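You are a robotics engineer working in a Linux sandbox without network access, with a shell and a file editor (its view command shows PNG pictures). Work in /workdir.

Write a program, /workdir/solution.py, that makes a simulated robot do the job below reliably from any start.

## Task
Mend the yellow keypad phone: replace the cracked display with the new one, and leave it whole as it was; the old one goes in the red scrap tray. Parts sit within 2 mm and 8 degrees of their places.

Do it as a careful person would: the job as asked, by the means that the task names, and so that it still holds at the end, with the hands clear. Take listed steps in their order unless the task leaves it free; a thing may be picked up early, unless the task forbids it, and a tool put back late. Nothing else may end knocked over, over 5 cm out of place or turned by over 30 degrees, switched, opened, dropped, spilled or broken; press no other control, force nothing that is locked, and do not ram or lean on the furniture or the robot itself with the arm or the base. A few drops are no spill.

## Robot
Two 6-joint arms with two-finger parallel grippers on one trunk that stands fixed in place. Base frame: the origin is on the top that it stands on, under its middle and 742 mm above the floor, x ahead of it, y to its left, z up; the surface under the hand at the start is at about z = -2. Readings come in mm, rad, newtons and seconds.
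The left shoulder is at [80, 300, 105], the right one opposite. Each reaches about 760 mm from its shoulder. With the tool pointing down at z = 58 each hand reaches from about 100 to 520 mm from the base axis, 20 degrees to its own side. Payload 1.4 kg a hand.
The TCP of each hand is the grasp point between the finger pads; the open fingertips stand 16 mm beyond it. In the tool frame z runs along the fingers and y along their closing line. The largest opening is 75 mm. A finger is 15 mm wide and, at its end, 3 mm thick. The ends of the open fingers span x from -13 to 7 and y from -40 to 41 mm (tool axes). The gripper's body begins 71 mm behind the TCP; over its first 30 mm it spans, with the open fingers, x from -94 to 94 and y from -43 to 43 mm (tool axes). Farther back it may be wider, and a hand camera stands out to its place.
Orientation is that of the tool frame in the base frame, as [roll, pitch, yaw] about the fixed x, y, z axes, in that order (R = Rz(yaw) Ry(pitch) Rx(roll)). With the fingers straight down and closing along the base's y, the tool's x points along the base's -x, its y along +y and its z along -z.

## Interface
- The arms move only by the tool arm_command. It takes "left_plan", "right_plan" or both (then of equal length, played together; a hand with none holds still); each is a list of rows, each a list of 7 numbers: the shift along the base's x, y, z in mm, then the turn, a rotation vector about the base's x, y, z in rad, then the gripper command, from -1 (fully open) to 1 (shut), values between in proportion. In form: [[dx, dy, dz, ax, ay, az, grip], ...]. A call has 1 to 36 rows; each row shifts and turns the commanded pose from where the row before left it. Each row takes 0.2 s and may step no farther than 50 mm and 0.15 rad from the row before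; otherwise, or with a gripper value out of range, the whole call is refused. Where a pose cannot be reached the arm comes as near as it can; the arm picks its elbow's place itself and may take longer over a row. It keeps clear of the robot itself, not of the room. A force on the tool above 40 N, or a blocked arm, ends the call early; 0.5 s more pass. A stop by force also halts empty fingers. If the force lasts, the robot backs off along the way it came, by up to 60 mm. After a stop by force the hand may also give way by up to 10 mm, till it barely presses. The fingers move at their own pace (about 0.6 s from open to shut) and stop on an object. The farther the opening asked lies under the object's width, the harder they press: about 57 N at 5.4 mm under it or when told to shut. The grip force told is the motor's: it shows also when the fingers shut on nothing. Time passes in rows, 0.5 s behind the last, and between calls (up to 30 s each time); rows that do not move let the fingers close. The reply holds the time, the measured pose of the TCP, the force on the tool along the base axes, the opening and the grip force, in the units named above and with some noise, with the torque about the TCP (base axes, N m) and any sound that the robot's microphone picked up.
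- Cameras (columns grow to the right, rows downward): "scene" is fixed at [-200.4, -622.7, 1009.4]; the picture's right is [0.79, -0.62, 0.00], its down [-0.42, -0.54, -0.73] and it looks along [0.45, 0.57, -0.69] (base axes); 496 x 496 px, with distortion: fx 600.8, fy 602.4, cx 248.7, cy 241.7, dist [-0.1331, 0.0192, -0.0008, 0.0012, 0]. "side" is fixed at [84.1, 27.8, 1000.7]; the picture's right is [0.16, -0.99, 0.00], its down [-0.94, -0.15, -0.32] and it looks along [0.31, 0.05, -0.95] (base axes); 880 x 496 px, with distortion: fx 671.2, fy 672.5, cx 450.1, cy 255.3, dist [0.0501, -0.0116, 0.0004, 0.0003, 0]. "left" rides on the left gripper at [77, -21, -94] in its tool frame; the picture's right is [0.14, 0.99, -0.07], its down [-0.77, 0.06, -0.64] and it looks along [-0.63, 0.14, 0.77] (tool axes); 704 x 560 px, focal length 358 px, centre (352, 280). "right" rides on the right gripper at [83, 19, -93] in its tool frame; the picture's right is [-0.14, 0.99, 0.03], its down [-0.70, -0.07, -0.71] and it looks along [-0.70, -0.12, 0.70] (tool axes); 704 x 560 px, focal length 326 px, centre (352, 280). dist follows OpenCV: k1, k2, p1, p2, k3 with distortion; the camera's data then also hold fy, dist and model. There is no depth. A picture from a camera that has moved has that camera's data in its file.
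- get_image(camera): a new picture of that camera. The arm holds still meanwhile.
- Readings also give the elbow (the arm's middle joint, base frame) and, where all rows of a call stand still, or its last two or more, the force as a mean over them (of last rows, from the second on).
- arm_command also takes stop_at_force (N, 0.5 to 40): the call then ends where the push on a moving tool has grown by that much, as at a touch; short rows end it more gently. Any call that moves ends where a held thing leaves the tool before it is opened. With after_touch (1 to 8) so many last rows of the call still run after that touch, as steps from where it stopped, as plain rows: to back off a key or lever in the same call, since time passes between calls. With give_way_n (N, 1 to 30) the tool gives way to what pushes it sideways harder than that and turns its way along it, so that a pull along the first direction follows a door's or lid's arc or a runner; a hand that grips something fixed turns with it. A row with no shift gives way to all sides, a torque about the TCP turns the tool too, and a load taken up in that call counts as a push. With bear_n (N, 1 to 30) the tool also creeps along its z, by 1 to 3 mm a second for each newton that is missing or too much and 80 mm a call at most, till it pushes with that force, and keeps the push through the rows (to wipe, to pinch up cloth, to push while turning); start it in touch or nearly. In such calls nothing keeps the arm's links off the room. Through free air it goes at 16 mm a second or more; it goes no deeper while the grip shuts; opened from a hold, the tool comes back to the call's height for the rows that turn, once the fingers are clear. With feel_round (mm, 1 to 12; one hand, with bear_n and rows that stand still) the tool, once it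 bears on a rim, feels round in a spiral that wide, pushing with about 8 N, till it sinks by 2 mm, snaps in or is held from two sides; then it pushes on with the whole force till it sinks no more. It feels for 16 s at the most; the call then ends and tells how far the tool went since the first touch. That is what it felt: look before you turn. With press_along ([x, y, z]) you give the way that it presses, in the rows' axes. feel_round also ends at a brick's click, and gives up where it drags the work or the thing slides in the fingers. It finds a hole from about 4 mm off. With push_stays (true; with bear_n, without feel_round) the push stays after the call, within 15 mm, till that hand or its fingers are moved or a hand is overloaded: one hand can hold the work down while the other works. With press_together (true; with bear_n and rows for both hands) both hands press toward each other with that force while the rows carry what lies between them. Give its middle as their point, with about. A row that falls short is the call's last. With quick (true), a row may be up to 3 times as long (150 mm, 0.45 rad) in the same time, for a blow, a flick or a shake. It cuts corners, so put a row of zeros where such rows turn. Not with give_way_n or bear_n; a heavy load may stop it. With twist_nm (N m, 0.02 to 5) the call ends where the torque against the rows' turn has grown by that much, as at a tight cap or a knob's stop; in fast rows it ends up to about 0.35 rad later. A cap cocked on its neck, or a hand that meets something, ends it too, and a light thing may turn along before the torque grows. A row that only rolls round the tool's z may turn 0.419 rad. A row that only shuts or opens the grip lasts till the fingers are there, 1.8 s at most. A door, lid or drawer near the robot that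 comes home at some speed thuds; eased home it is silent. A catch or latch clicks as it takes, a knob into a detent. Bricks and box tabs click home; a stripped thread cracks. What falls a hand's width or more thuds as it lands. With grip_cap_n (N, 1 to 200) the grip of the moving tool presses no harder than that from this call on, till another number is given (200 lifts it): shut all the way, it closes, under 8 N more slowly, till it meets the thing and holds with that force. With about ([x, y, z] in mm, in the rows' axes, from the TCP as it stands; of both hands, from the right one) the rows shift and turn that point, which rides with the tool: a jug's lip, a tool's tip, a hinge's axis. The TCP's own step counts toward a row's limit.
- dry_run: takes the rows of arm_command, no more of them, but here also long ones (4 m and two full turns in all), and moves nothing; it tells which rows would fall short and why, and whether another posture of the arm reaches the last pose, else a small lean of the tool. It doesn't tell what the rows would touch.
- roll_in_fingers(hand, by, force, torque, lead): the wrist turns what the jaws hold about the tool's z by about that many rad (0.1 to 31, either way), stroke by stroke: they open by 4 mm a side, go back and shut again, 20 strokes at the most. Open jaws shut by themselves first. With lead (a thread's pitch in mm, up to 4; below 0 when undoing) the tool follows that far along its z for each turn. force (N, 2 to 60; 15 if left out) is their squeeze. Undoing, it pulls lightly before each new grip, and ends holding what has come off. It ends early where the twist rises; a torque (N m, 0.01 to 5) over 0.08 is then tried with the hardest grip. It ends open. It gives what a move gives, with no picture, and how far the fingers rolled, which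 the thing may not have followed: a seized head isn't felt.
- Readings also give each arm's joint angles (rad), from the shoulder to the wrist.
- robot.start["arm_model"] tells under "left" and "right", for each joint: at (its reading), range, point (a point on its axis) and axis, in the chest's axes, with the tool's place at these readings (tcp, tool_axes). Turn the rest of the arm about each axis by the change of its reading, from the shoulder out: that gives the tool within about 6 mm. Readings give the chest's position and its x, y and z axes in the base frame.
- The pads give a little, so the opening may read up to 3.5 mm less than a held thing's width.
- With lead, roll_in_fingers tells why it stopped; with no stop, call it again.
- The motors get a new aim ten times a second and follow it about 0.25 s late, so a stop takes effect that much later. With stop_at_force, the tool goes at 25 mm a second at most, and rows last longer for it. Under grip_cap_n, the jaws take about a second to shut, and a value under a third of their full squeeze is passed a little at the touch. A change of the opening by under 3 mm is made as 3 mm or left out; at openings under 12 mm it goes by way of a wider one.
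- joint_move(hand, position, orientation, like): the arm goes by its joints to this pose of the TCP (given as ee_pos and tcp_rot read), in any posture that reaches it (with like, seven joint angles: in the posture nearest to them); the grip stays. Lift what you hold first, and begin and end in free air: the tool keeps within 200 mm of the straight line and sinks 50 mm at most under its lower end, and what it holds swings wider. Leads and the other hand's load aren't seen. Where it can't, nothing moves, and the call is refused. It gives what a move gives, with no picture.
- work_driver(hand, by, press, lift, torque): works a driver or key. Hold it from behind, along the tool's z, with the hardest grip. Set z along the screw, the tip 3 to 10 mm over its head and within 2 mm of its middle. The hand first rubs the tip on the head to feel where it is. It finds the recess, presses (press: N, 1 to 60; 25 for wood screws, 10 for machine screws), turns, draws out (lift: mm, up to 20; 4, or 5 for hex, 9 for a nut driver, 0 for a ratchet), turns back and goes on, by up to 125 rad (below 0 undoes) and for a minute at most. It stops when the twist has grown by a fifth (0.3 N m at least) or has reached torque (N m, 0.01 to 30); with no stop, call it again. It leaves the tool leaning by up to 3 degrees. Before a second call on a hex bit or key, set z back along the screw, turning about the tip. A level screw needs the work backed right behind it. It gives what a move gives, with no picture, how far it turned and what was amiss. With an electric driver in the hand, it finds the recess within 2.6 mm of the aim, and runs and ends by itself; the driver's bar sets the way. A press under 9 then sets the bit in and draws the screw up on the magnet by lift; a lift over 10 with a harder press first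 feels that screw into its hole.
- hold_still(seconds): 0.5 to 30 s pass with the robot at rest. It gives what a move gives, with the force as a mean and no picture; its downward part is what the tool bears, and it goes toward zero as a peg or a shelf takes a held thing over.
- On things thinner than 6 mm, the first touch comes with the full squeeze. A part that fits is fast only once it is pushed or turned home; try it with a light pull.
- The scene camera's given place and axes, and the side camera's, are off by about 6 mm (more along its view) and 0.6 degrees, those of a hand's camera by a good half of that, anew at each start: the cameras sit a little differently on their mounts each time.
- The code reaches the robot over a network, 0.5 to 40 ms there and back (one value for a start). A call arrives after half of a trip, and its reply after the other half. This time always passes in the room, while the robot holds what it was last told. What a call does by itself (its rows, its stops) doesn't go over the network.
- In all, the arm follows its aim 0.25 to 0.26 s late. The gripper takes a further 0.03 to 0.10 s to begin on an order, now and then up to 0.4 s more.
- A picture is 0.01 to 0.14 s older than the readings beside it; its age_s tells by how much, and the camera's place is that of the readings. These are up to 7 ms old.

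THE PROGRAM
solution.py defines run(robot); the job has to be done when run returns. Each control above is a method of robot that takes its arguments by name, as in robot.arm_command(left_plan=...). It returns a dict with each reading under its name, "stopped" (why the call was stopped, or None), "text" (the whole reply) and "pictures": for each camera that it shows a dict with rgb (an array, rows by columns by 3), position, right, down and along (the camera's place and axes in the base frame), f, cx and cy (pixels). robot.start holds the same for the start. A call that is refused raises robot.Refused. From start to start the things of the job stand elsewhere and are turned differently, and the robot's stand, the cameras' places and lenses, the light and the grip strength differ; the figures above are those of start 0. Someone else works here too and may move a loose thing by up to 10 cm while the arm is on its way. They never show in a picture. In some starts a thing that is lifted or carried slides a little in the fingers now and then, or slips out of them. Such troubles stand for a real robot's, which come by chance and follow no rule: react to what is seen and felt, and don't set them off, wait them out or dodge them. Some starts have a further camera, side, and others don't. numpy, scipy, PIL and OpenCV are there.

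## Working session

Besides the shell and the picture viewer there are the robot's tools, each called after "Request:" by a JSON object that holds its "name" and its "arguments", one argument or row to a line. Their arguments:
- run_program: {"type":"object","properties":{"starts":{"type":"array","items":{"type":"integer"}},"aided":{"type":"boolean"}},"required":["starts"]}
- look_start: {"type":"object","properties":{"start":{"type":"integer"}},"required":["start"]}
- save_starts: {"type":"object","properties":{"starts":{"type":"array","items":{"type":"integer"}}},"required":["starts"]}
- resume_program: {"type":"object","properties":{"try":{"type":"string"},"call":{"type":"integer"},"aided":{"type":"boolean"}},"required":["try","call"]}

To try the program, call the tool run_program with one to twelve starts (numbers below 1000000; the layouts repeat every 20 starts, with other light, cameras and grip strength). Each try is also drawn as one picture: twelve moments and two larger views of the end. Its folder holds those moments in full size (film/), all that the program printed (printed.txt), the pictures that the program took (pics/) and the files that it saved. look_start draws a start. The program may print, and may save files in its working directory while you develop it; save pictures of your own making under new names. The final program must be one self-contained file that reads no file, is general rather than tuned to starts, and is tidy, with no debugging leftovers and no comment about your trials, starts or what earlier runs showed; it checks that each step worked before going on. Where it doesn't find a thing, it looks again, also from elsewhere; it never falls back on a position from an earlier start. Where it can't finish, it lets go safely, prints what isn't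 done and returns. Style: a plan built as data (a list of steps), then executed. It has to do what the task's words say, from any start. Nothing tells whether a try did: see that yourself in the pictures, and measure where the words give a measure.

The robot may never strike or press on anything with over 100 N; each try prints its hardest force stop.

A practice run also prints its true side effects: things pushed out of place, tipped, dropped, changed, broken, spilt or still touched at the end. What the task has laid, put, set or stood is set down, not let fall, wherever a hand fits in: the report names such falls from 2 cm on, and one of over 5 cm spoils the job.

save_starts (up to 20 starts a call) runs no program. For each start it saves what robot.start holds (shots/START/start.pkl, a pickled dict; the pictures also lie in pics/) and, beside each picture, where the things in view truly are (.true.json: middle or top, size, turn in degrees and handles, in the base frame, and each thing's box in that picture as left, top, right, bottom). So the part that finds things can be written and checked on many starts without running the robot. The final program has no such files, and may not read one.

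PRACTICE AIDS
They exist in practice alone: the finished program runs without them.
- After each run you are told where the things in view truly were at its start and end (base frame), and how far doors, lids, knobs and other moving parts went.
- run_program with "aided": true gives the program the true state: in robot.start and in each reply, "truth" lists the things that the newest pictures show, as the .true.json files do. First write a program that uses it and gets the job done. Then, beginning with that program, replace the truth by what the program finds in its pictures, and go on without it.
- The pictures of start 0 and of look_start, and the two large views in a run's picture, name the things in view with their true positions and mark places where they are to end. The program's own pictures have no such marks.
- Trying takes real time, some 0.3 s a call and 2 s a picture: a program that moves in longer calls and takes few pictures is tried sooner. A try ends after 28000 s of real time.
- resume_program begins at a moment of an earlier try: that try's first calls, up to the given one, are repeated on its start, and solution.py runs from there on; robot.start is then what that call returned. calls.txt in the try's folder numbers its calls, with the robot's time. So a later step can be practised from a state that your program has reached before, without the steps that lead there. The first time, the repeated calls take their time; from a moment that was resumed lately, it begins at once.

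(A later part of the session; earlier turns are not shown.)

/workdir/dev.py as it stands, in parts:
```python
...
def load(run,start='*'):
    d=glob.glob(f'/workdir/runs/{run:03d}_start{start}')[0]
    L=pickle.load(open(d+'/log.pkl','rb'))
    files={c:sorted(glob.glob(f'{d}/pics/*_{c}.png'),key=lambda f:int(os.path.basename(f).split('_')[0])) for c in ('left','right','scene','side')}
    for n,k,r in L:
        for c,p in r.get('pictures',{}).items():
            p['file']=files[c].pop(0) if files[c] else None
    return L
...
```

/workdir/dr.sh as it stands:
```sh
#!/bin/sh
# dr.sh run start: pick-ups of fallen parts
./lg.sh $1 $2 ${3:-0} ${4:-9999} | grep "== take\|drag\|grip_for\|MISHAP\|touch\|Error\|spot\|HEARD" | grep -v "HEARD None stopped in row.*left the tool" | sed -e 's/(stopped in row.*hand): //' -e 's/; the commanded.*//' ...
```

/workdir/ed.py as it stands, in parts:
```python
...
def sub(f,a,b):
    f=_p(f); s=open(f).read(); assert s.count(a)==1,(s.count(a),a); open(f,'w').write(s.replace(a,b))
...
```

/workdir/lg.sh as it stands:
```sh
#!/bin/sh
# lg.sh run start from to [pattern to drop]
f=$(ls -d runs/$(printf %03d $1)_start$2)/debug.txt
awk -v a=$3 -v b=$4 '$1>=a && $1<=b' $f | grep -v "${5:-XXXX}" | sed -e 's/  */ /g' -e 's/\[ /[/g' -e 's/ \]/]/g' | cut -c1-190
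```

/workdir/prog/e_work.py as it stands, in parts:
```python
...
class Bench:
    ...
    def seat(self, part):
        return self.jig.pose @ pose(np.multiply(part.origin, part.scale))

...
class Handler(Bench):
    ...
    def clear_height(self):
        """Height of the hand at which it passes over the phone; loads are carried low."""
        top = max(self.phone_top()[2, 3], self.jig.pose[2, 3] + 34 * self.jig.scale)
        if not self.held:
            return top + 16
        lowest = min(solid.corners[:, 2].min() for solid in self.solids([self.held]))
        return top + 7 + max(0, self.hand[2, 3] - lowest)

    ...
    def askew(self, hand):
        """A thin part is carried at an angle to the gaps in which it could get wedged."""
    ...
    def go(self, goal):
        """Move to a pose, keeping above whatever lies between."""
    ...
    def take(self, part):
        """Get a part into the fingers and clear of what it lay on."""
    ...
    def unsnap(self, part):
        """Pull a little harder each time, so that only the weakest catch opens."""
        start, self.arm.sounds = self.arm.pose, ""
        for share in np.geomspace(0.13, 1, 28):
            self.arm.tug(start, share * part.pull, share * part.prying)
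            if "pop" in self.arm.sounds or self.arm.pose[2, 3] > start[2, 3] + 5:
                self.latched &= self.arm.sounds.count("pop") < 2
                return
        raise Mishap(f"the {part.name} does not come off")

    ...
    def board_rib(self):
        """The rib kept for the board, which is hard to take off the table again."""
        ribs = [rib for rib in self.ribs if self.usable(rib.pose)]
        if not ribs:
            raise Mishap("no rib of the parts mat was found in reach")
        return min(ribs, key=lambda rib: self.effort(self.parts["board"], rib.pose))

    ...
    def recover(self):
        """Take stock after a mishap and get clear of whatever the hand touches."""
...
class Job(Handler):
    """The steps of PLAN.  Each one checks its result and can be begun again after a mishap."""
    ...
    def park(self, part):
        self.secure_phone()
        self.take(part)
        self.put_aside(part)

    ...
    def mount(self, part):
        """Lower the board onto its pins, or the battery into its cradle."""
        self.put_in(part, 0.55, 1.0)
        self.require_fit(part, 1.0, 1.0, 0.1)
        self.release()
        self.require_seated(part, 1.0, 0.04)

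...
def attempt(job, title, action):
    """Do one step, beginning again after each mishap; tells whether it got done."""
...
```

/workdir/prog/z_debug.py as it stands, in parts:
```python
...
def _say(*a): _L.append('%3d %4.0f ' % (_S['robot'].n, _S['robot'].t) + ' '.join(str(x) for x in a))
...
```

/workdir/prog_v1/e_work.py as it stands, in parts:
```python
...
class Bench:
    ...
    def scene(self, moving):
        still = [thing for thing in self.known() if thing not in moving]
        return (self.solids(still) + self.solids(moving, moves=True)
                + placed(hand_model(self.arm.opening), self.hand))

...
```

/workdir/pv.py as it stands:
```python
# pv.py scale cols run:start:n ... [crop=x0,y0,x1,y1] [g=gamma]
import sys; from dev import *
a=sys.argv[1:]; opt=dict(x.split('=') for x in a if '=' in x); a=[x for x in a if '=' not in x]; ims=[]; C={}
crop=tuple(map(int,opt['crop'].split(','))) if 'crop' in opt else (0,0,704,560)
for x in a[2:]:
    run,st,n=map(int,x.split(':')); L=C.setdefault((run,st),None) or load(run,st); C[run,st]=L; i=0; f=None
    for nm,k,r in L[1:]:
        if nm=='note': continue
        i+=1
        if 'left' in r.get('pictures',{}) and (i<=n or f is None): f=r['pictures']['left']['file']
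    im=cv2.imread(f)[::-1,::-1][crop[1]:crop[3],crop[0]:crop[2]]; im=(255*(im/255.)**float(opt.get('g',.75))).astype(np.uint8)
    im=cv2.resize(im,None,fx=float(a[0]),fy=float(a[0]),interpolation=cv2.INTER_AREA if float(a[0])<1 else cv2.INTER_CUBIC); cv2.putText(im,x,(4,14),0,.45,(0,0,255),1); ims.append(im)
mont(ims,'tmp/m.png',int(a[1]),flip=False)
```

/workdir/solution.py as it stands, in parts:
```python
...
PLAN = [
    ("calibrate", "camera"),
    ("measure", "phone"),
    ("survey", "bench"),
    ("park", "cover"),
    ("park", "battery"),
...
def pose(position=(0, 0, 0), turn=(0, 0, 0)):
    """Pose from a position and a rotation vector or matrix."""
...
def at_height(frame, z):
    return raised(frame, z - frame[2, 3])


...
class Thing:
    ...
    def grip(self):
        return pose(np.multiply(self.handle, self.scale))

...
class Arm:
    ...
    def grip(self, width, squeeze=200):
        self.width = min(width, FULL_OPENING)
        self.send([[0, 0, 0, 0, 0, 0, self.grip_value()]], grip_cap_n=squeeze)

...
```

```bash
cd /workdir && cat > tmp/t.py <<'E'
from ed import *
sub('e_work.py','''        """Pull a little harder each time, so that only the weakest catch opens."""''','''        """Pull a little harder each time, so that only the weakest catch opens.

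        The fingers creep under load; once they have crept off, the pull grows faster.
        """''')
sub('e_work.py','np.geomspace(0.13, 1, 28):','np.geomspace(0.13, 1, 28 if part.misses < 2 else 14):')
E
python - < tmp/t.py
cat > exp/e14.py <<'E'
def run(robot):
    j = Job(robot); out = []
    for verb, name in PLAN[:8]:
        if not attempt(j, verb + ' ' + name, lambda: getattr(j, verb)(j.parts.get(name))): return
    p = j.parts['board']; rng = np.random.default_rng(int(abs(j.jig.pose[0, 3]) * 1000))
    for rep in range(8):
        for n in range(1, 8):
            try:
                if n > 1: j.recover()
                _say('==', 'take', rep, n); j.take(p); break
            except Mishap as e: pass
        else:
            out.append('FAIL'); break
        out.append(n)
        if rep == 7:
            attempt(j, 'park', lambda: j.park(p)); attempt(j, 'mount', lambda: j.mount(p)); break
        try:
            s = (0.25, 0.45, 0.6, 0.75, 0.95, 0.45, 0.75)[rep] + rng.uniform(-.08, .08); a, b = j.seat(p), j.board_rib().pose
            spot = pose((1 - s) * a[:3, 3] + s * b[:3, 3] + np.r_[rng.uniform(-10, 10, 2), 0], (j.jig.pose @ pose(turn=(0, 0, rng.uniform(-.1, .1))))[:3, :3])
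            h = at_height(spot @ inv(j.hold), j.clear_height())
            j.go(j.askew(h) if rep < 5 else h)
            j.arm.grip(j.arm.opening + 8); j.arm.grip(30)
        except Mishap: out.append('lost')
        j.recover()
    print(out)
E
./exp.sh e14; sed -i 's/_wrap(Handler, .touch., before=lambda j, t:/_wrap(Handler, "touch", before=lambda j, t, *a:/' prog/z_debug.py; ./exp.sh e14; grep -n '"touch"' solution.py | cut -c1-80
```

```text
1752:_wrap(Handler, "touch", before=lambda j, t, *a: _say('  touch', np.round(of
```

Request:
{"name": "run_program", "arguments": {
  "starts": [59,69,74,45,52,58,60,75],
  "aided": true
}}

```text
start 59: the program ran to its end; ended at 1118 s after 530 calls; force stops 0; side effects: none; picture: runs/067_start59/film.png
truly, at the start (base frame, mm): new display middle [366.0, -32.0, 6.0], turned -104.0 degrees; yellow phone cover middle [283.0, 113.0, 26.0], turned -92.0 degrees; red scrap tray top [353.0, 254.0, -2.0], turned -111.0 degrees; phone earpiece middle [387.0, -306.0, 8.0], turned -92.0 degrees; front camera middle [388.0, -263.0, 8.0], turned -92.0 degrees; rear camera middle [385.0, -350.0, 9.0], turned -92.0 degrees; red scrap tray middle [353.0, 254.0, 4.0], turned -111.0 degrees; headphone jack middle [390.0, -222.0, 8.0], turned -92.0 degrees; large shield middle [329.0, -265.0, 7.0], turned -92.0 degrees; small main board middle [327.0, -331.0, 7.0], turned -92.0 degrees; small shield middle [331.0, -218.0, 7.0], turned -92.0 degrees; sim reader middle [266.0, -261.0, 8.0], turned -92.0 degrees; blue parts mat middle [275.0, -282.0, 0.0], turned -92.0 degrees; memory card reader middle [267.0, -217.0, 8.0], turned -92.0 degrees; vibration motor middle [212.0, -259.0, 8.0], turned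 -92.0 degrees; small phone frame middle [209.0, -329.0, 8.0], turned -92.0 degrees
truly, at the end (base frame, mm): new display middle [367.0, -31.0, 6.0], turned -104.0 degrees; key mat middle [260.0, 114.0, 21.0], turned -92.0 degrees; long circuit board middle [430.0, 17.0, -5.0], turned -101.0 degrees; blue phone battery middle [161.0, 106.0, -3.0], turned -92.0 degrees; keypad phone front middle [283.0, 113.0, 21.0], turned -92.0 degrees; speaker module middle [112.0, 117.0, -3.0], turned -92.0 degrees; antenna module middle [248.0, 2.0, 8.0], turned -104.0 degrees; battery cradle middle [155.0, -41.0, 6.0], turned -104.0 degrees; yellow phone cover middle [216.0, 226.0, 1.0], turned -92.0 degrees; cracked display middle [303.0, 112.0, 21.0], turned -92.0 degrees; red scrap tray top [353.0, 254.0, -2.0], turned -111.0 degrees; phone earpiece middle [387.0, -306.0, 8.0], turned -92.0 degrees; front camera middle [388.0, -263.0, 8.0], turned -92.0 degrees; grey parts mat middle [268.0, -37.0, -1.0], turned -104.0 degrees; rear camera middle [385.0, -350.0, 9.0], turned -92.0 degrees; headphone jack middle [390.0, -222.0, 8.0], turned -92.0 degrees
[1, 'FAIL']

start 69: the program ran to its end; ended at 1005 s after 518 calls; force stops 0; side effects: none; picture: runs/067_start69/film.png
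truly, at the start (base frame, mm): new display middle [341.0, 113.0, 10.0], turned -79.0 degrees; yellow phone cover middle [227.0, 232.0, 31.0], turned -76.0 degrees; red scrap tray top [275.0, 414.0, 1.0], turned -74.0 degrees; leaflet middle [503.0, 254.0, 123.0], turned -78.0 degrees; small main board middle [393.0, -188.0, 10.0], turned -76.0 degrees; rear camera middle [451.0, -193.0, 11.0], turned -76.0 degrees; small phone frame middle [285.0, -218.0, 10.0], turned -76.0 degrees; phone earpiece middle [439.0, -146.0, 10.0], turned -76.0 degrees; blue parts mat middle [330.0, -149.0, 3.0], turned -76.0 degrees; large shield middle [374.0, -116.0, 10.0], turned -76.0 degrees; sim reader middle [315.0, -129.0, 10.0], turned -76.0 degrees; front camera middle [427.0, -98.0, 10.0], turned -76.0 degrees; vibration motor middle [266.0, -142.0, 10.0], turned -76.0 degrees; grey parts mat middle [254.0, 66.0, 3.0], turned -79.0 degrees; leaflet middle [649.0, -288.0, 123.0], turned -75.0 degrees; red scrap tray middle [275.0, 414.0, 8.0], turned -74.0 degrees
truly, at the end (base frame, mm): new display middle [341.0, 113.0, 10.0], turned -79.0 degrees; long circuit board middle [227.0, 232.0, 29.0], turned -76.0 degrees; blue phone battery middle [138.0, 80.0, 11.0], turned -79.0 degrees; keypad phone front middle [227.0, 232.0, 27.0], turned -76.0 degrees; speaker module middle [231.0, 33.0, 11.0], turned -79.0 degrees; antenna module middle [261.0, 37.0, 11.0], turned -79.0 degrees; battery cradle middle [117.0, 156.0, -1.0], turned -75.0 degrees; yellow phone cover middle [156.0, 14.0, 8.0], turned -79.0 degrees; red scrap tray top [275.0, 414.0, 1.0], turned -74.0 degrees; small main board middle [393.0, -188.0, 10.0], turned -76.0 degrees; rear camera middle [451.0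, -193.0, 11.0], turned -76.0 degrees; grey parts mat middle [254.0, 66.0, 3.0], turned -79.0 degrees; small phone frame middle [285.0, -218.0, 10.0], turned -76.0 degrees; phone earpiece middle [439.0, -146.0, 10.0], turned -76.0 degrees; red scrap tray middle [275.0, 414.0, 8.0], turned -74.0 degrees; blue parts mat middle [330.0, -149.0, 3.0], turned -76.0 degrees
park battery: the arm stopped (stopped in row 12 (left hand): the held thing left the tool; the commanded pose is now the measured one)
mount: the board is not in its seat
[1, 1, 1, 1, 2, 1, 1, 'lost', 1]

start 74: the program ran to its end; ended at 1196 s after 575 calls; force stops 0; side effects: none; picture: runs/067_start74/film.png
truly, at the start (base frame, mm): new display middle [423.0, -89.0, 11.0], turned -95.0 degrees; keypad phone front middle [375.0, 73.0, 25.0], turned -96.0 degrees; yellow phone cover middle [375.0, 73.0, 29.0], turned -96.0 degrees; red scrap tray top [490.0, 190.0, 1.0], turned -108.0 degrees; large shield middle [395.0, -306.0, 10.0], turned -96.0 degrees; small shield middle [401.0, -255.0, 10.0], turned -96.0 degrees; front camera middle [458.0, -309.0, 11.0], turned -96.0 degrees; headphone jack middle [463.0, -264.0, 11.0], turned -96.0 degrees; sim reader middle [328.0, -296.0, 10.0], turned -96.0 degrees; memory card reader middle [333.0, -249.0, 10.0], turned -96.0 degrees; phone earpiece middle [453.0, -356.0, 11.0], turned -96.0 degrees; small main board middle [388.0, -377.0, 10.0], turned -96.0 degrees; blue parts mat middle [336.0, -320.0, 3.0], turned -96.0 degrees; rear camera middle [448.0, -403.0, 11.0], turned -96.0 degrees; red scrap tray middle [490.0, 190.0, 8.0], turned -108.0 degrees; small phone frame middle [263.0, -365.0, 11.0], turned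 -96.0 degrees
truly, at the end (base frame, mm): new display middle [423.0, -89.0, 11.0], turned -95.0 degrees; long circuit board middle [375.0, 73.0, 27.0], turned -96.0 degrees; blue phone battery middle [255.0, 86.0, 0.0], turned -97.0 degrees; keypad phone front middle [375.0, 73.0, 25.0], turned -96.0 degrees; speaker module middle [231.0, 149.0, 0.0], turned -96.0 degrees; antenna module middle [271.0, 145.0, 0.0], turned -96.0 degrees; battery cradle middle [392.0, 243.0, -1.0], turned -96.0 degrees; yellow phone cover middle [355.0, 176.0, 4.0], turned -97.0 degrees; red scrap tray top [490.0, 190.0, 1.0], turned -108.0 degrees; large shield middle [395.0, -306.0, 10.0], turned -96.0 degrees; small shield middle [401.0, -255.0, 10.0], turned -96.0 degrees; front camera middle [458.0, -309.0, 11.0], turned -96.0 degrees; headphone jack middle [463.0, -264.0, 11.0], turned -96.0 degrees; sim reader middle [328.0, -296.0, 10.0], turned -96.0 degrees; memory card reader middle [333.0, -249.0, 10.0], turned -96.0 degrees; phone earpiece middle [453.0, -356.0, 11.0], turned -96.0 degrees
[1, 2, 1, 1, 1, 1, 1, 3]

start 45: the program ran to its end; ended at 1220 s after 532 calls; force stops 0; side effects: none; picture: runs/067_start45/film.png
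truly, at the start (base frame, mm): new display middle [426.0, 53.0, 8.0], turned -95.0 degrees; keypad phone front middle [356.0, 169.0, 22.0], turned -95.0 degrees; yellow phone cover middle [356.0, 169.0, 26.0], turned -95.0 degrees; red scrap tray top [461.0, 331.0, -2.0], turned -92.0 degrees; rear camera middle [429.0, -297.0, 9.0], turned -95.0 degrees; small main board middle [375.0, -276.0, 7.0], turned -95.0 degrees; phone earpiece middle [433.0, -255.0, 8.0], turned -95.0 degrees; red scrap tray middle [461.0, 331.0, 5.0], turned -92.0 degrees; large shield middle [381.0, -211.0, 8.0], turned -95.0 degrees; front camera middle [436.0, -212.0, 8.0], turned -95.0 degrees; blue parts mat middle [328.0, -225.0, 0.0], turned -95.0 degrees; sim reader middle [321.0, -204.0, 8.0], turned -95.0 degrees; headphone jack middle [440.0, -171.0, 8.0], turned -95.0 degrees; small shield middle [384.0, -165.0, 8.0], turned -95.0 degrees; small phone frame middle [264.0, -269.0, 8.0], turned -95.0 degrees; memory card reader middle [324.0, -162.0, 8.0], turned -95.0 degrees
truly, at the end (base frame, mm): new display middle [426.0, 53.0, 8.0], turned -95.0 degrees; key mat middle [332.0, 171.0, 21.0], turned -95.0 degrees; long circuit board middle [309.0, 96.0, 6.0], turned 46.0 degrees; blue phone battery middle [236.0, 169.0, -3.0], turned -95.0 degrees; keypad phone front middle [356.0, 169.0, 22.0], turned -95.0 degrees; speaker module middle [368.0, 333.0, -3.0], turned -95.0 degrees; antenna module middle [247.0, 226.0, -3.0], turned -95.0 degrees; battery cradle middle [308.0, 338.0, -4.0], turned -94.0 degrees; yellow phone cover middle [334.0, 268.0, 1.0], turned -95.0 degrees; cracked display middle [376.0, 167.0, 21.0], turned -95.0 degrees; red scrap tray top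 [461.0, 331.0, -2.0], turned -92.0 degrees; grey parts mat middle [333.0, 30.0, 0.0], turned -95.0 degrees; rear camera middle [429.0, -297.0, 9.0], turned -95.0 degrees; small main board middle [375.0, -276.0, 7.0], turned -95.0 degrees; phone earpiece middle [433.0, -255.0, 8.0], turned -95.0 degrees; large shield middle [381.0, -211.0, 8.0], turned -95.0 degrees
[1, 1, 1, 1, 1, 'FAIL']

start 52: the program ran to its end; ended at 974 s after 505 calls; force stops 0; side effects: none; picture: runs/067_start52/film.png
truly, at the start (base frame, mm): new display middle [448.0, -46.0, 3.0], turned -90.0 degrees; keypad phone front middle [381.0, 110.0, 19.0], turned -95.0 degrees; yellow phone cover middle [381.0, 110.0, 23.0], turned -95.0 degrees; red scrap tray top [489.0, 235.0, -5.0], turned -100.0 degrees; large shield middle [413.0, -268.0, 3.0], turned -95.0 degrees; small main board middle [408.0, -340.0, 3.0], turned -95.0 degrees; sim reader middle [345.0, -260.0, 3.0], turned -95.0 degrees; blue parts mat middle [354.0, -284.0, -4.0], turned -95.0 degrees; phone earpiece middle [473.0, -316.0, 3.0], turned -95.0 degrees; small shield middle [418.0, -217.0, 3.0], turned -95.0 degrees; front camera middle [477.0, -269.0, 3.0], turned -95.0 degrees; memory card reader middle [349.0, -213.0, 3.0], turned -95.0 degrees; rear camera middle [469.0, -363.0, 4.0], turned -95.0 degrees; headphone jack middle [481.0, -224.0, 4.0], turned -95.0 degrees; red scrap tray middle [489.0, 235.0, 1.0], turned -100.0 degrees; vibration motor middle [287.0, -256.0, 3.0], turned -95.0 degrees
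truly, at the end (base frame, mm): new display middle [448.0, -47.0, 3.0], turned -90.0 degrees; long circuit board middle [381.0, 110.0, 21.0], turned -95.0 degrees; blue phone battery middle [264.0, 120.0, -7.0], turned -95.0 degrees; keypad phone front middle [381.0, 110.0, 19.0], turned -95.0 degrees; speaker module middle [215.0, 127.0, -6.0], turned -95.0 degrees; antenna module middle [274.0, 187.0, -6.0], turned -95.0 degrees; battery cradle middle [394.0, 273.0, -7.0], turned -94.0 degrees; yellow phone cover middle [358.0, 209.0, -2.0], turned -95.0 degrees; red scrap tray top [489.0, 235.0, -5.0], turned -100.0 degrees; large shield middle [413.0, -268.0, 3.0], turned -95.0 degrees; small main board middle [408.0, -340.0, 3.0], turned -95.0 degrees; sim reader middle [345.0, -260.0, 3.0], turned -95.0 degrees; blue parts mat middle [354.0, -284.0, -4.0], turned -95.0 degrees; phone earpiece middle [473.0, -316.0, 3.0], turned -95.0 degrees; small shield middle [418.0, -217.0, 3.0], turned -95.0 degrees; front camera middle [477.0, -269.0, 3.0], turned -95.0 degrees
[1, 1, 1, 1, 2, 1, 1, 1]

start 58: the program ran to its end; ended at 1409 s after 675 calls; force stops 0; side effects: none; picture: runs/067_start58/film.png
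truly, at the start (base frame, mm): new display middle [350.0, -35.0, 8.0], turned -97.0 degrees; keypad phone front middle [298.0, 117.0, 25.0], turned -90.0 degrees; yellow phone cover middle [298.0, 117.0, 29.0], turned -90.0 degrees; red scrap tray top [400.0, 267.0, -1.0], turned -71.0 degrees; phone earpiece middle [416.0, -299.0, 8.0], turned -90.0 degrees; red scrap tray middle [400.0, 267.0, 6.0], turned -71.0 degrees; front camera middle [416.0, -255.0, 8.0], turned -90.0 degrees; rear camera middle [415.0, -343.0, 9.0], turned -90.0 degrees; large shield middle [357.0, -259.0, 8.0], turned -90.0 degrees; small main board middle [357.0, -326.0, 8.0], turned -90.0 degrees; headphone jack middle [416.0, -213.0, 8.0], turned -90.0 degrees; small shield middle [357.0, -211.0, 8.0], turned -90.0 degrees; sim reader middle [293.0, -257.0, 8.0], turned -90.0 degrees; blue parts mat middle [303.0, -278.0, 1.0], turned -90.0 degrees; memory card reader middle [293.0, -213.0, 8.0], turned -90.0 degrees; vibration motor middle [239.0, -257.0, 8.0], turned -90.0 degrees
truly, at the end (base frame, mm): new display middle [350.0, -35.0, 8.0], turned -97.0 degrees; long circuit board middle [298.0, 117.0, 27.0], turned -90.0 degrees; blue phone battery middle [168.0, 105.0, -2.0], turned -91.0 degrees; keypad phone front middle [298.0, 117.0, 25.0], turned -90.0 degrees; speaker module middle [190.0, 165.0, -2.0], turned -90.0 degrees; antenna module middle [297.0, 294.0, -2.0], turned -90.0 degrees; battery cradle middle [69.0, 115.0, -3.0], turned -102.0 degrees; yellow phone cover middle [279.0, 216.0, 2.0], turned -90.0 degrees; red scrap tray top [400.0, 267.0, -1.0], turned -71.0 degrees; phone earpiece middle [416.0, -299.0, 8.0], turned -90.0 degrees; front camera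 middle [416.0, -255.0, 8.0], turned -90.0 degrees; rear camera middle [415.0, -343.0, 9.0], turned -90.0 degrees; large shield middle [357.0, -259.0, 8.0], turned -90.0 degrees; small main board middle [357.0, -326.0, 8.0], turned -90.0 degrees; headphone jack middle [416.0, -213.0, 8.0], turned -90.0 degrees; small shield middle [357.0, -211.0, 8.0], turned -90.0 degrees
[1, 1, 3, 1, 1, 1, 3, 1]

start 60: the program ran to its end; ended at 1314 s after 572 calls; force stops 1, the hardest at 43 N; side effects: none; picture: runs/067_start60/film.png
truly, at the start (base frame, mm): new display middle [440.0, 91.0, 11.0], turned -90.0 degrees; keypad phone front middle [360.0, 244.0, 27.0], turned -86.0 degrees; yellow phone cover middle [360.0, 244.0, 31.0], turned -86.0 degrees; red scrap tray top [424.0, 398.0, 2.0], turned -93.0 degrees; small main board middle [445.0, -197.0, 11.0], turned -86.0 degrees; small phone frame middle [333.0, -206.0, 11.0], turned -86.0 degrees; red scrap tray middle [424.0, 398.0, 9.0], turned -93.0 degrees; rear camera middle [503.0, -211.0, 12.0], turned -86.0 degrees; blue parts mat middle [391.0, -150.0, 4.0], turned -86.0 degrees; phone earpiece middle [500.0, -165.0, 11.0], turned -86.0 degrees; sim reader middle [380.0, -128.0, 11.0], turned -86.0 degrees; large shield middle [441.0, -126.0, 11.0], turned -86.0 degrees; vibration motor middle [328.0, -132.0, 11.0], turned -86.0 degrees; front camera middle [497.0, -119.0, 11.0], turned -86.0 degrees; leaflet middle [638.0, 277.0, 128.0], turned -85.0 degrees; memory card reader middle [377.0, -82.0, 11.0], turned -86.0 degrees
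truly, at the end (base frame, mm): new display middle [440.0, 91.0, 11.0], turned -90.0 degrees; key mat middle [336.0, 243.0, 26.0], turned -86.0 degrees; long circuit board middle [351.0, 178.0, 4.0], turned 95.0 degrees; blue phone battery middle [325.0, 417.0, 1.0], turned -86.0 degrees; keypad phone front middle [360.0, 244.0, 27.0], turned -86.0 degrees; speaker module middle [236.0, 420.0, 1.0], turned -86.0 degrees; battery cradle middle [248.0, 91.0, 11.0], turned -89.0 degrees; yellow phone cover middle [301.0, 352.0, 5.0], turned -86.0 degrees; cracked display middle [380.0, 245.0, 26.0], turned -86.0 degrees; red scrap tray top [424.0, 398.0, 2.0], turned -93.0 degrees; grey parts mat middle [352.0, 59.0, 4.0], turned -90.0 degrees; small main board middle [445.0, -197.0, 11.0], turned -86.0 degrees; small phone frame middle [333.0, -206.0, 11.0], turned -86.0 degrees; memory card reader middle [377.0, -82.0, 11.0], turned -86.0 degrees; rear camera middle [503.0, -211.0, 12.0], turned -86.0 degrees; blue parts mat middle [391.0, -150.0, 4.0], turned -86.0 degrees
[1, 1, 1, 1, 1, 1, 'FAIL']

start 75: the program ran to its end; ended at 969 s after 487 calls; force stops 0; side effects: none; picture: runs/067_start75/film.png
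truly, at the start (base frame, mm): new display middle [345.0, 62.0, 7.0], turned -100.0 degrees; keypad phone front middle [349.0, 185.0, 25.0], turned -84.0 degrees; yellow phone cover middle [349.0, 185.0, 30.0], turned -84.0 degrees; red scrap tray top [440.0, 342.0, -2.0], turned -91.0 degrees; red scrap tray middle [440.0, 342.0, 5.0], turned -91.0 degrees; small phone frame middle [334.0, -264.0, 7.0], turned -84.0 degrees; small main board middle [461.0, -248.0, 6.0], turned -84.0 degrees; blue parts mat middle [397.0, -207.0, 0.0], turned -84.0 degrees; sim reader middle [384.0, -188.0, 7.0], turned -84.0 degrees; vibration motor middle [326.0, -194.0, 7.0], turned -84.0 degrees; large shield middle [453.0, -182.0, 6.0], turned -84.0 degrees; rear camera middle [526.0, -258.0, 8.0], turned -84.0 degrees; phone earpiece middle [521.0, -215.0, 7.0], turned -84.0 degrees; memory card reader middle [380.0, -144.0, 7.0], turned -84.0 degrees; small shield middle [448.0, -134.0, 6.0], turned -84.0 degrees; front camera middle [516.0, -171.0, 7.0], turned -84.0 degrees
truly, at the end (base frame, mm): new display middle [345.0, 62.0, 7.0], turned -100.0 degrees; long circuit board middle [348.0, 185.0, 27.0], turned -84.0 degrees; blue phone battery middle [218.0, 170.0, -3.0], turned -84.0 degrees; keypad phone front middle [349.0, 185.0, 25.0], turned -84.0 degrees; speaker module middle [287.0, 355.0, -2.0], turned -84.0 degrees; antenna module middle [327.0, 361.0, -2.0], turned -84.0 degrees; battery cradle middle [202.0, 227.0, -4.0], turned -83.0 degrees; yellow phone cover middle [308.0, 278.0, 2.0], turned -84.0 degrees; red scrap tray top [440.0, 342.0, -2.0], turned -91.0 degrees; small phone frame middle [334.0, -264.0, 7.0], turned -84.0 degrees; small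 main board middle [461.0, -248.0, 6.0], turned -84.0 degrees; blue parts mat middle [397.0, -207.0, 0.0], turned -84.0 degrees; sim reader middle [384.0, -188.0, 7.0], turned -84.0 degrees; vibration motor middle [326.0, -194.0, 7.0], turned -84.0 degrees; large shield middle [453.0, -182.0, 6.0], turned -84.0 degrees; rear camera middle [526.0, -258.0, 8.0], turned -84.0 degrees
[1, 1, 1, 1, 1, 1, 1, 1]
```

```bash
cd /workdir; ./dr.sh 67 59 225 | cut -c1-330; ./dr.sh 67 45 225 | tail -8| cut -c1-200;  ./dr.sh 67 60 225 | tail -8| cut -c1-330; ./dr.sh 67 58 225 | grep " [26]\.[123]:"| cut -c1-330; ./dr.sh 67 74 225 | grep " [17]\.[123]:"| cut -c1-330; ./dr.sh 67 69 225 | grep " [46]\.[123]:"| cut -c1-330;  ./dr.sh 67 52 225 | grep " [4]\.[123]:"| cut -c1-330
```

```text
233 0.1:
252 1.1: spot;  [-33 -53 8 14 1 -11] 12.0 by [8 -1] P 12.0; grip_for [8.11 0]; the fingers missed the board;
269 1.2:  [-32 -53 8 14 1 -11] 12.0 by [31 -6] P 12.0; grip_for [8.11 0]; the fingers missed the board;
284 1.3:  [-32 -53 8 14 2 -11] 12.0 by [47 -9] P 12.0; touch [-90 -46 9];  [17 -60 6 17 -0 -6] 3.0 by [33 6] D 12.0; touch [17 -60 7];  [32 -66 3 -4 1 -2] 4.5 by [-0 -10] D 12.0; touch [32 -66 4];  [33 -68 3 -5 1 -4] 7.5 by [16 -1] P 12.0; touch [-26 -62 4]; grip_for [40.54 -0]; the arm stopped the held thing left the tool;
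367 1.4:  [42 -66 2 -4 1 -5] 12.0 by [32 -3] P 12.0; touch [-16 -60 3];  [63 -74 2 1 1 -13] 7.5 by [31 -7] P 12.0; touch [6 -62 3];  [88 -80 1 0 0 -13] 0.0 by [52 13] D 12.0; touch [88 -80 2];  [91 -80 1 0 0 -13] 0.0 by [36 16] D 12.0; touch [91 -80 2]; grip_for [-1.89 1.2]; the fingers missed the board;
452 1.5:  [99 -79 0 0 0 -12] 0.0 by [19 12] D 12.0; touch [99 -79 1];  [108 -77 -0 0 0 -12] 3.0 by [63 -13] P 12.0; touch [50 -64 -0];  [149 -90 1 0 0 -9] 0.0 by [13 34] D 12.0; touch [149 -90 2];
493 1.6:  [149 -90 1 0 0 -9] 0.0 by [-26 40] D 12.0; touch [149 -90 2];
502 1.7:  [149 -90 1 0 0 -9] 0.0 by [16 -2] P 12.0; touch [91 -81 1];  [149 -90 1 0 0 -9] 0.0 by [63 -10] P 12.0; touch [91 -81 1];

353 5.1:  [-31 -86 12 0 0 -40] 12.0 by [-6 5] P 12.0; grip_for [-16.36 0]; the fingers missed the board;
366 5.2: spot board 0.0 0.84; spot board 0.0 0.35; spot board 0.0 0.47; spot board 0.0 0.43; spot board 0.0 0.43; spot board 0.0 0.39; spot board 0.0 0; spot board 0.0 0.47; spot board 0.0 0.4; spot b
395 5.3: spot board 0.0 0.85; spot board 0.0 0.38; spot board 0.0 0.49; spot board 0.0 0.41; spot board 0.0 0.44; spot board 0.0 0.4; spot board 0.0 0; spot board 0.0 0.49; spot board 0.0 0.35; spot b
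423 5.4: spot board 0.0 0.84; spot board 0.0 0.35; spot board 0.0 0.51; spot board 0.0 0.46; spot board 0.0 0.46; spot board 0.0 0.4; spot board 0.0 0; spot board 0.0 0.44; spot board 0.0 0.35; spot b
451 5.5: spot board 0.0 0.85; spot board 0.0 0.31; spot board 0.0 0.44; spot board 0.0 0.5; spot board 0.0 0.4; spot board 0.0 0.43; spot board 0.0 0; spot board 0.0 0.47; spot board 0.0 0.32; spot bo
479 5.6: spot board 0.0 0.84; spot board 0.0 0.38; spot board 0.0 0.46; spot board 0.0 0.43; spot board 0.0 0.44; spot board 0.0 0.42; spot board 0.0 0; spot board 0.0 0.49; spot board 0.0 0.38; spot 
507 5.7: spot board 0.0 0.84; spot board 0.0 0.34; spot board 0.0 0.46; spot board 0.0 0.4; spot board 0.0 0.41; spot board 0.0 0.41; spot board 0.0 0; spot board 0.0 0.44; spot board 0.0 0.35; spot b

360 6.1:  [-14 -61 6 15 -0 0] 12.0 by [-8 -0] P 12.0; grip_for [-1.97 0]; HEARD None stopped in row 1 (left hand): the force on the tool passed its limit at 43 N (the readings are from after the stop); the arm stopped the force on the tool passed its limit at 43 N (the readings are from after the stop);
374 6.2: spot board 0.0 0.93; spot board 0.0 0.38; spot board 0.0 0.19; spot board 0.0 0.5; spot board 0.0 0.26; spot board 0.0 0.65; spot board 0.0 0; spot board 0.0 0.34; spot; spot board 0.0 0.86; spot board 0.0 0.34; spot board 0.0 0.43; spot board 0.0 0.47; spot board 0.0 0.41; spot; spot board 0.0 0.7; spot board 0.0 0.35;
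433 6.3: spot board 0.0 0.7; spot board 0.0 0.38; spot board 0.0 0.33; spot board 0.0 0.23; spot board 0.0 0.38; spot board 0.0 0.53; spot board 0.0 0; spot board 0.0 0.28; spot board 0.0 0; spot board 0.0 0.41; spot board 0.0 0.37; spot board 0.0 0.34; the board was not found;
462 6.4: spot board 0.0 0.7; spot board 0.0 0.36; spot board 0.0 0.4; spot board 0.0 0.35; spot board 0.0 0.35; spot board 0.0 0.48; spot board 0.0 0; spot board 0.0 0.36; spot board 0.0 0; spot board 0.0 0.29; spot board 0.0 0.41; spot board 0.0 0.41; the board was not found;
491 6.5: spot board 0.0 0.69; spot board 0.0 0.38; spot board 0.0 0.39; spot board 0.0 0.3; spot board 0.0 0.31; spot board 0.0 0.51; spot board 0.0 0; spot board 0.0 0.36; spot board 0.0 0; spot board 0.0 0.44; spot board 0.0 0.33; spot board 0.0 0.34; the board was not found;
519 6.6: spot board 0.0 0.65; spot board 0.0 0.35; spot board 0.0 0.37; spot board 0.0 0.37; spot board 0.0 0.34; spot board 0.0 0.5; spot board 0.0 0; spot board 0.0 0.43; spot board 0.0 0.33; spot board 0.0 0.28; spot board 0.0 0.37; spot board 0.0 0.33; the board was not found;
547 6.7: spot board 0.0 0.68; spot board 0.0 0.34; spot board 0.0 0.38; spot board 0.0 0.21; spot board 0.0 0.38; spot board 0.0 0.52; spot board 0.0 0; spot board 0.0 0.35; spot board 0.0 0; spot board 0.0 0.29; spot board 0.0 0.36; spot board 0.0 0.34; the board was not found;

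319 2.1: spot board 0.0 0.97; spot;  [-73 -60 7 17 -3 -19] 12.0 by [-8 3] P 12.0; grip_for [-17.62 0]; the arm stopped the held thing left the tool;
345 2.2:  [-74 -65 6 13 -1 -17] 12.0 by [-46 14] P 12.0; grip_for [-44.05 0]; the fingers missed the board;
362 2.3:  [-74 -66 8 10 -4 -19] 12.0 by [-45 16] P 12.0; touch [-17 -90 9];  [-117 -60 1 -0 0 -15] 4.5 by [-46 13] P 12.0; touch [-57 -76 0];  [-146 -55 1 0 0 -16] 4.5 by [-23 7] P 12.0; touch [-87 -72 1];  [-156 -52 1 0 0 -16] 12.0 by [-46 13] P 12.0; grip_for [-44.05 0];
515 6.1: spot;  [-47 -64 6 15 0 -0] 12.0 by [8 -0] P 12.0; grip_for [35.24 0]; the fingers missed the board;
532 6.2:  [-49 -67 0 -0 0 -0] 0.0 by [100 -0] P 12.0; touch [-112 -67 0];  [44 -66 -0 0 0 0] 12.0 by [8 0] P 12.0; grip_for [44.05 0]; something keeps the fingers from the board;
567 6.3:  [44 -66 -0 0 0 0] 12.0 by [48 0] P 12.0; touch [-19 -67 -0];  [90 -67 0 0 0 0] 12.0 by [32 0] P 12.0; grip_for [8.81 0];
252 1.1: spot board 0.0 0.88; spot;  [-45 -63 6 15 -1 -8] 12.0 by [-8 1] P 12.0; grip_for [-1.89 0]; the fingers missed the board;
272 1.2:  [-42 -63 1 0 0 -0] 0.0 by [-64 1] P 12.0; touch [17 -63 0];  [-107 -62 1 0 0 -0] 12.0 by [-48 0] P 12.0; grip_for [-1.89 0];
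459 7.1:  [-73 -109 3 -8 0 3] 12.0 by [-8 -0] P 12.0; grip_for [-1.89 -0]; the arm stopped the held thing left the tool;
477 7.2:  [-73 -106 3 -7 0 3] 12.0 by [-48 -2] P 12.0; grip_for [-1.89 0]; the arm stopped the held thing left the tool;
497 7.3:  [-73 -102 2 -7 0 3] 12.0 by [-48 -2] P 12.0; touch [-15 -97 2];  [-112 -110 3 -7 1 10] 12.0 by [-47 -8] P 12.0; grip_for [-1.89 0];
358 4.1:  [-31 -105 8 -9 -2 -41] 12.0 by [6 -5] P 12.0; grip_for [-8.85 0]; the arm stopped the held thing left the tool;
372 4.2:  [-32 -107 6 -8 -3 -41] 12.0 by [-12 10] P 12.0; grip_for [44.23 -0];
416 6.1:  [-11 -63 6 15 -0 1] 10.5 by [8 0] P 12.0; grip_for [44.23 0.38]; the arm stopped the held thing left the tool;
360 4.1:  [-84 -110 6 -6 -3 -41] 12.0 by [-6 5] P 12.0; grip_for [8.28 0]; the arm stopped the held thing left the tool;
373 4.2:  [-89 -114 6 -5 -4 -35] 12.0 by [-26 18] P 12.0; grip_for [8.28 -0];
```

```bash
cd /workdir && ./lg.sh 67 45 353 366 'settle\|travel' | sed -e 's/see \[[^]]*\]/see/' | cut -c1-130; ./lg.sh 67 60 363 373 'settle\|travel' | sed -e 's/see \[[^]]*\]/see/' | cut -c1-130; python pv.py 1.0 4 67:45:361 67:45:370 67:60:369 67:60:378 67:59:262 67:74:468 67:69:367 67:52:368 crop=150,200,500,540
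```

```text
353 693 == take 5 1
353 693 grasp board
354 694 grip 44.9 45.4
354 694 approach board
356 695 drag from [-31. -86. 12. 0. 0. -40.] 12.0 by [-6. 5.] P 12.0
356 695 grip_for [-16.36 0. -1.6] False
360 703 see hand-part [-15.58 -0.18 10.79 -0.05 -0.15 -0.09]
363 714 grip 32.1 33.3
363 714 !! MISHAP the fingers missed the board 
363 714 recover
365 717 grip 41.3 41.3
366 720 == take 5 2
366 720 grasp board
363 698 drag from [-14. -61. 6. 15. -0. 0.] 12.0 by [-8. -0.] P 12.0
363 698 grip_for [-1.97 0. -1.6] False
366 706 see hand-part [-3.45 -1.52 9.07 -0.51 0.55 0.2]
368 714 scoop board
371 719 HEARD None stopped in row 1 (left hand): the force on the tool passed its limit at 43 N (the readings are from after the s
371 719 !! MISHAP the arm stopped (stopped in row 1 (left hand): the force on the tool passed its limit at 43 N (the readings are 
371 719 recover
373 722 grip 47.0 47.4
```

View /workdir/tmp/m.png

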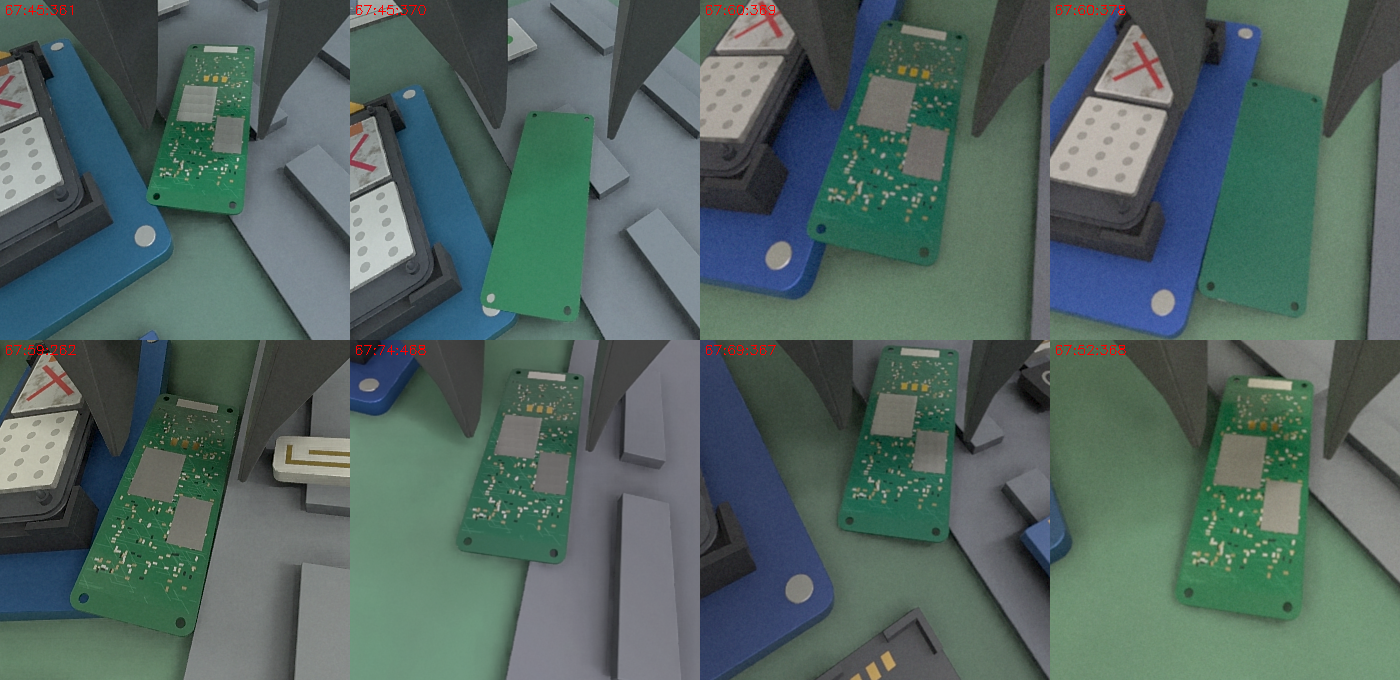

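```bash
cd /workdir && for a in "74 464 475" "69 362 371" "52 364 371" "58 333 343" "69 420 434"; do ./lg.sh 67 $a 'settle\|travel\|MISHAP\|recover\|drag\|grip_for' | sed -e 's/see \[[^]]*\]/see/' -e 's/(left hand).*one//' | cut -c1-100 | tr '\n' ';'; echo; done; python - <<'E'
import json,glob
for s in (0,19,5):
    for f in sorted(glob.glob(f'/workdir/shots/{s}/pics/*scene.true.json'))[:1]:
        T=json.load(open(f)); T=T if isinstance(T,list) else T.get('things',T)
        print([{k:v for k,v in t.items() if k!='box'} for t in T if t['name'] in('grey parts mat','new display')])
E
```

```text
465 952 see hand-part [-2.79 -0.23 11.45 0.19 0.06 -0.25];467 961 scoop board;470 966 grip 32.0 38.4;471 967 grip 32.0 38.4;473 968 see hand-part [-2.06 0.21 -0.7 -0.33 -0.22 0.19];473 968 lift board;474 970 HEARD None stopped in row 5  [0.1, 0.2, 0.2];
364 708 see hand-part [-9.22 0.16 11.69 0.08 1.11 0.06];367 719 grip 34.8 40.9;368 719 see hand-part [-8.72 0.19 -0.53 0.01 -0.2 0.02];368 719 lift board;369 720 HEARD None stopped in row 3  [-0.3, -1.2, -0.3];371 723 grip 42.5 42.4;
365 697 see hand-part [7.55 -1.22 10.23 -0.13 0.28 0.15];368 707 grip 32.5 38.7;369 707 see hand-part [8.86 0.11 -0.12 0.09 -0.36 -0.08];369 707 lift board;370 709 HEARD None stopped in row 4  [0.1, 0.5, -0.4];
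333 650 see hand-part [-18.21 1.16 9.86 -0.35 0.13 -0.14];335 659 scoop board;338 664 grip 34.6 41.2;339 665 grip 34.6 41.2;341 666 see hand-part [-16.86 0.2 -1.8 0.76 -0.57 -0.36];341 666 lift board;342 669 HEARD None stopped in row 11  [-0.3, -0.2, 0.3];
423 817 see hand-part [44.64 1.71 11.02 -0.07 -0.59 0.04];425 826 scoop board;428 832 grip 34.8 41.5;429 833 grip 34.8 41.5;431 834 see hand-part [45.64 0.09 -0.69 0.01 -0.29 0.11];431 834 lift board;433 837 see hold [45.57 0.12 -0.66 0.09 4.45 -0.07];
[{'name': 'new display', 'centre': [440.0, 91.0, 11.0], 'size': [34.0, 44.0, 4.0], 'yaw': -90.0, 'tilt': 0, 'foot_top_z': [9.0, 13.0]}]
[{'name': 'new display', 'centre': [366.0, -32.0, 6.0], 'size': [32.0, 42.0, 4.0], 'yaw': -104.0, 'tilt': 0, 'foot_top_z': [5.0, 8.0]}]
[{'name': 'new display', 'centre': [426.0, 53.0, 8.0], 'size': [33.0, 42.0, 4.0], 'yaw': -95.0, 'tilt': 0, 'foot_top_z': [6.0, 10.0]}]
```

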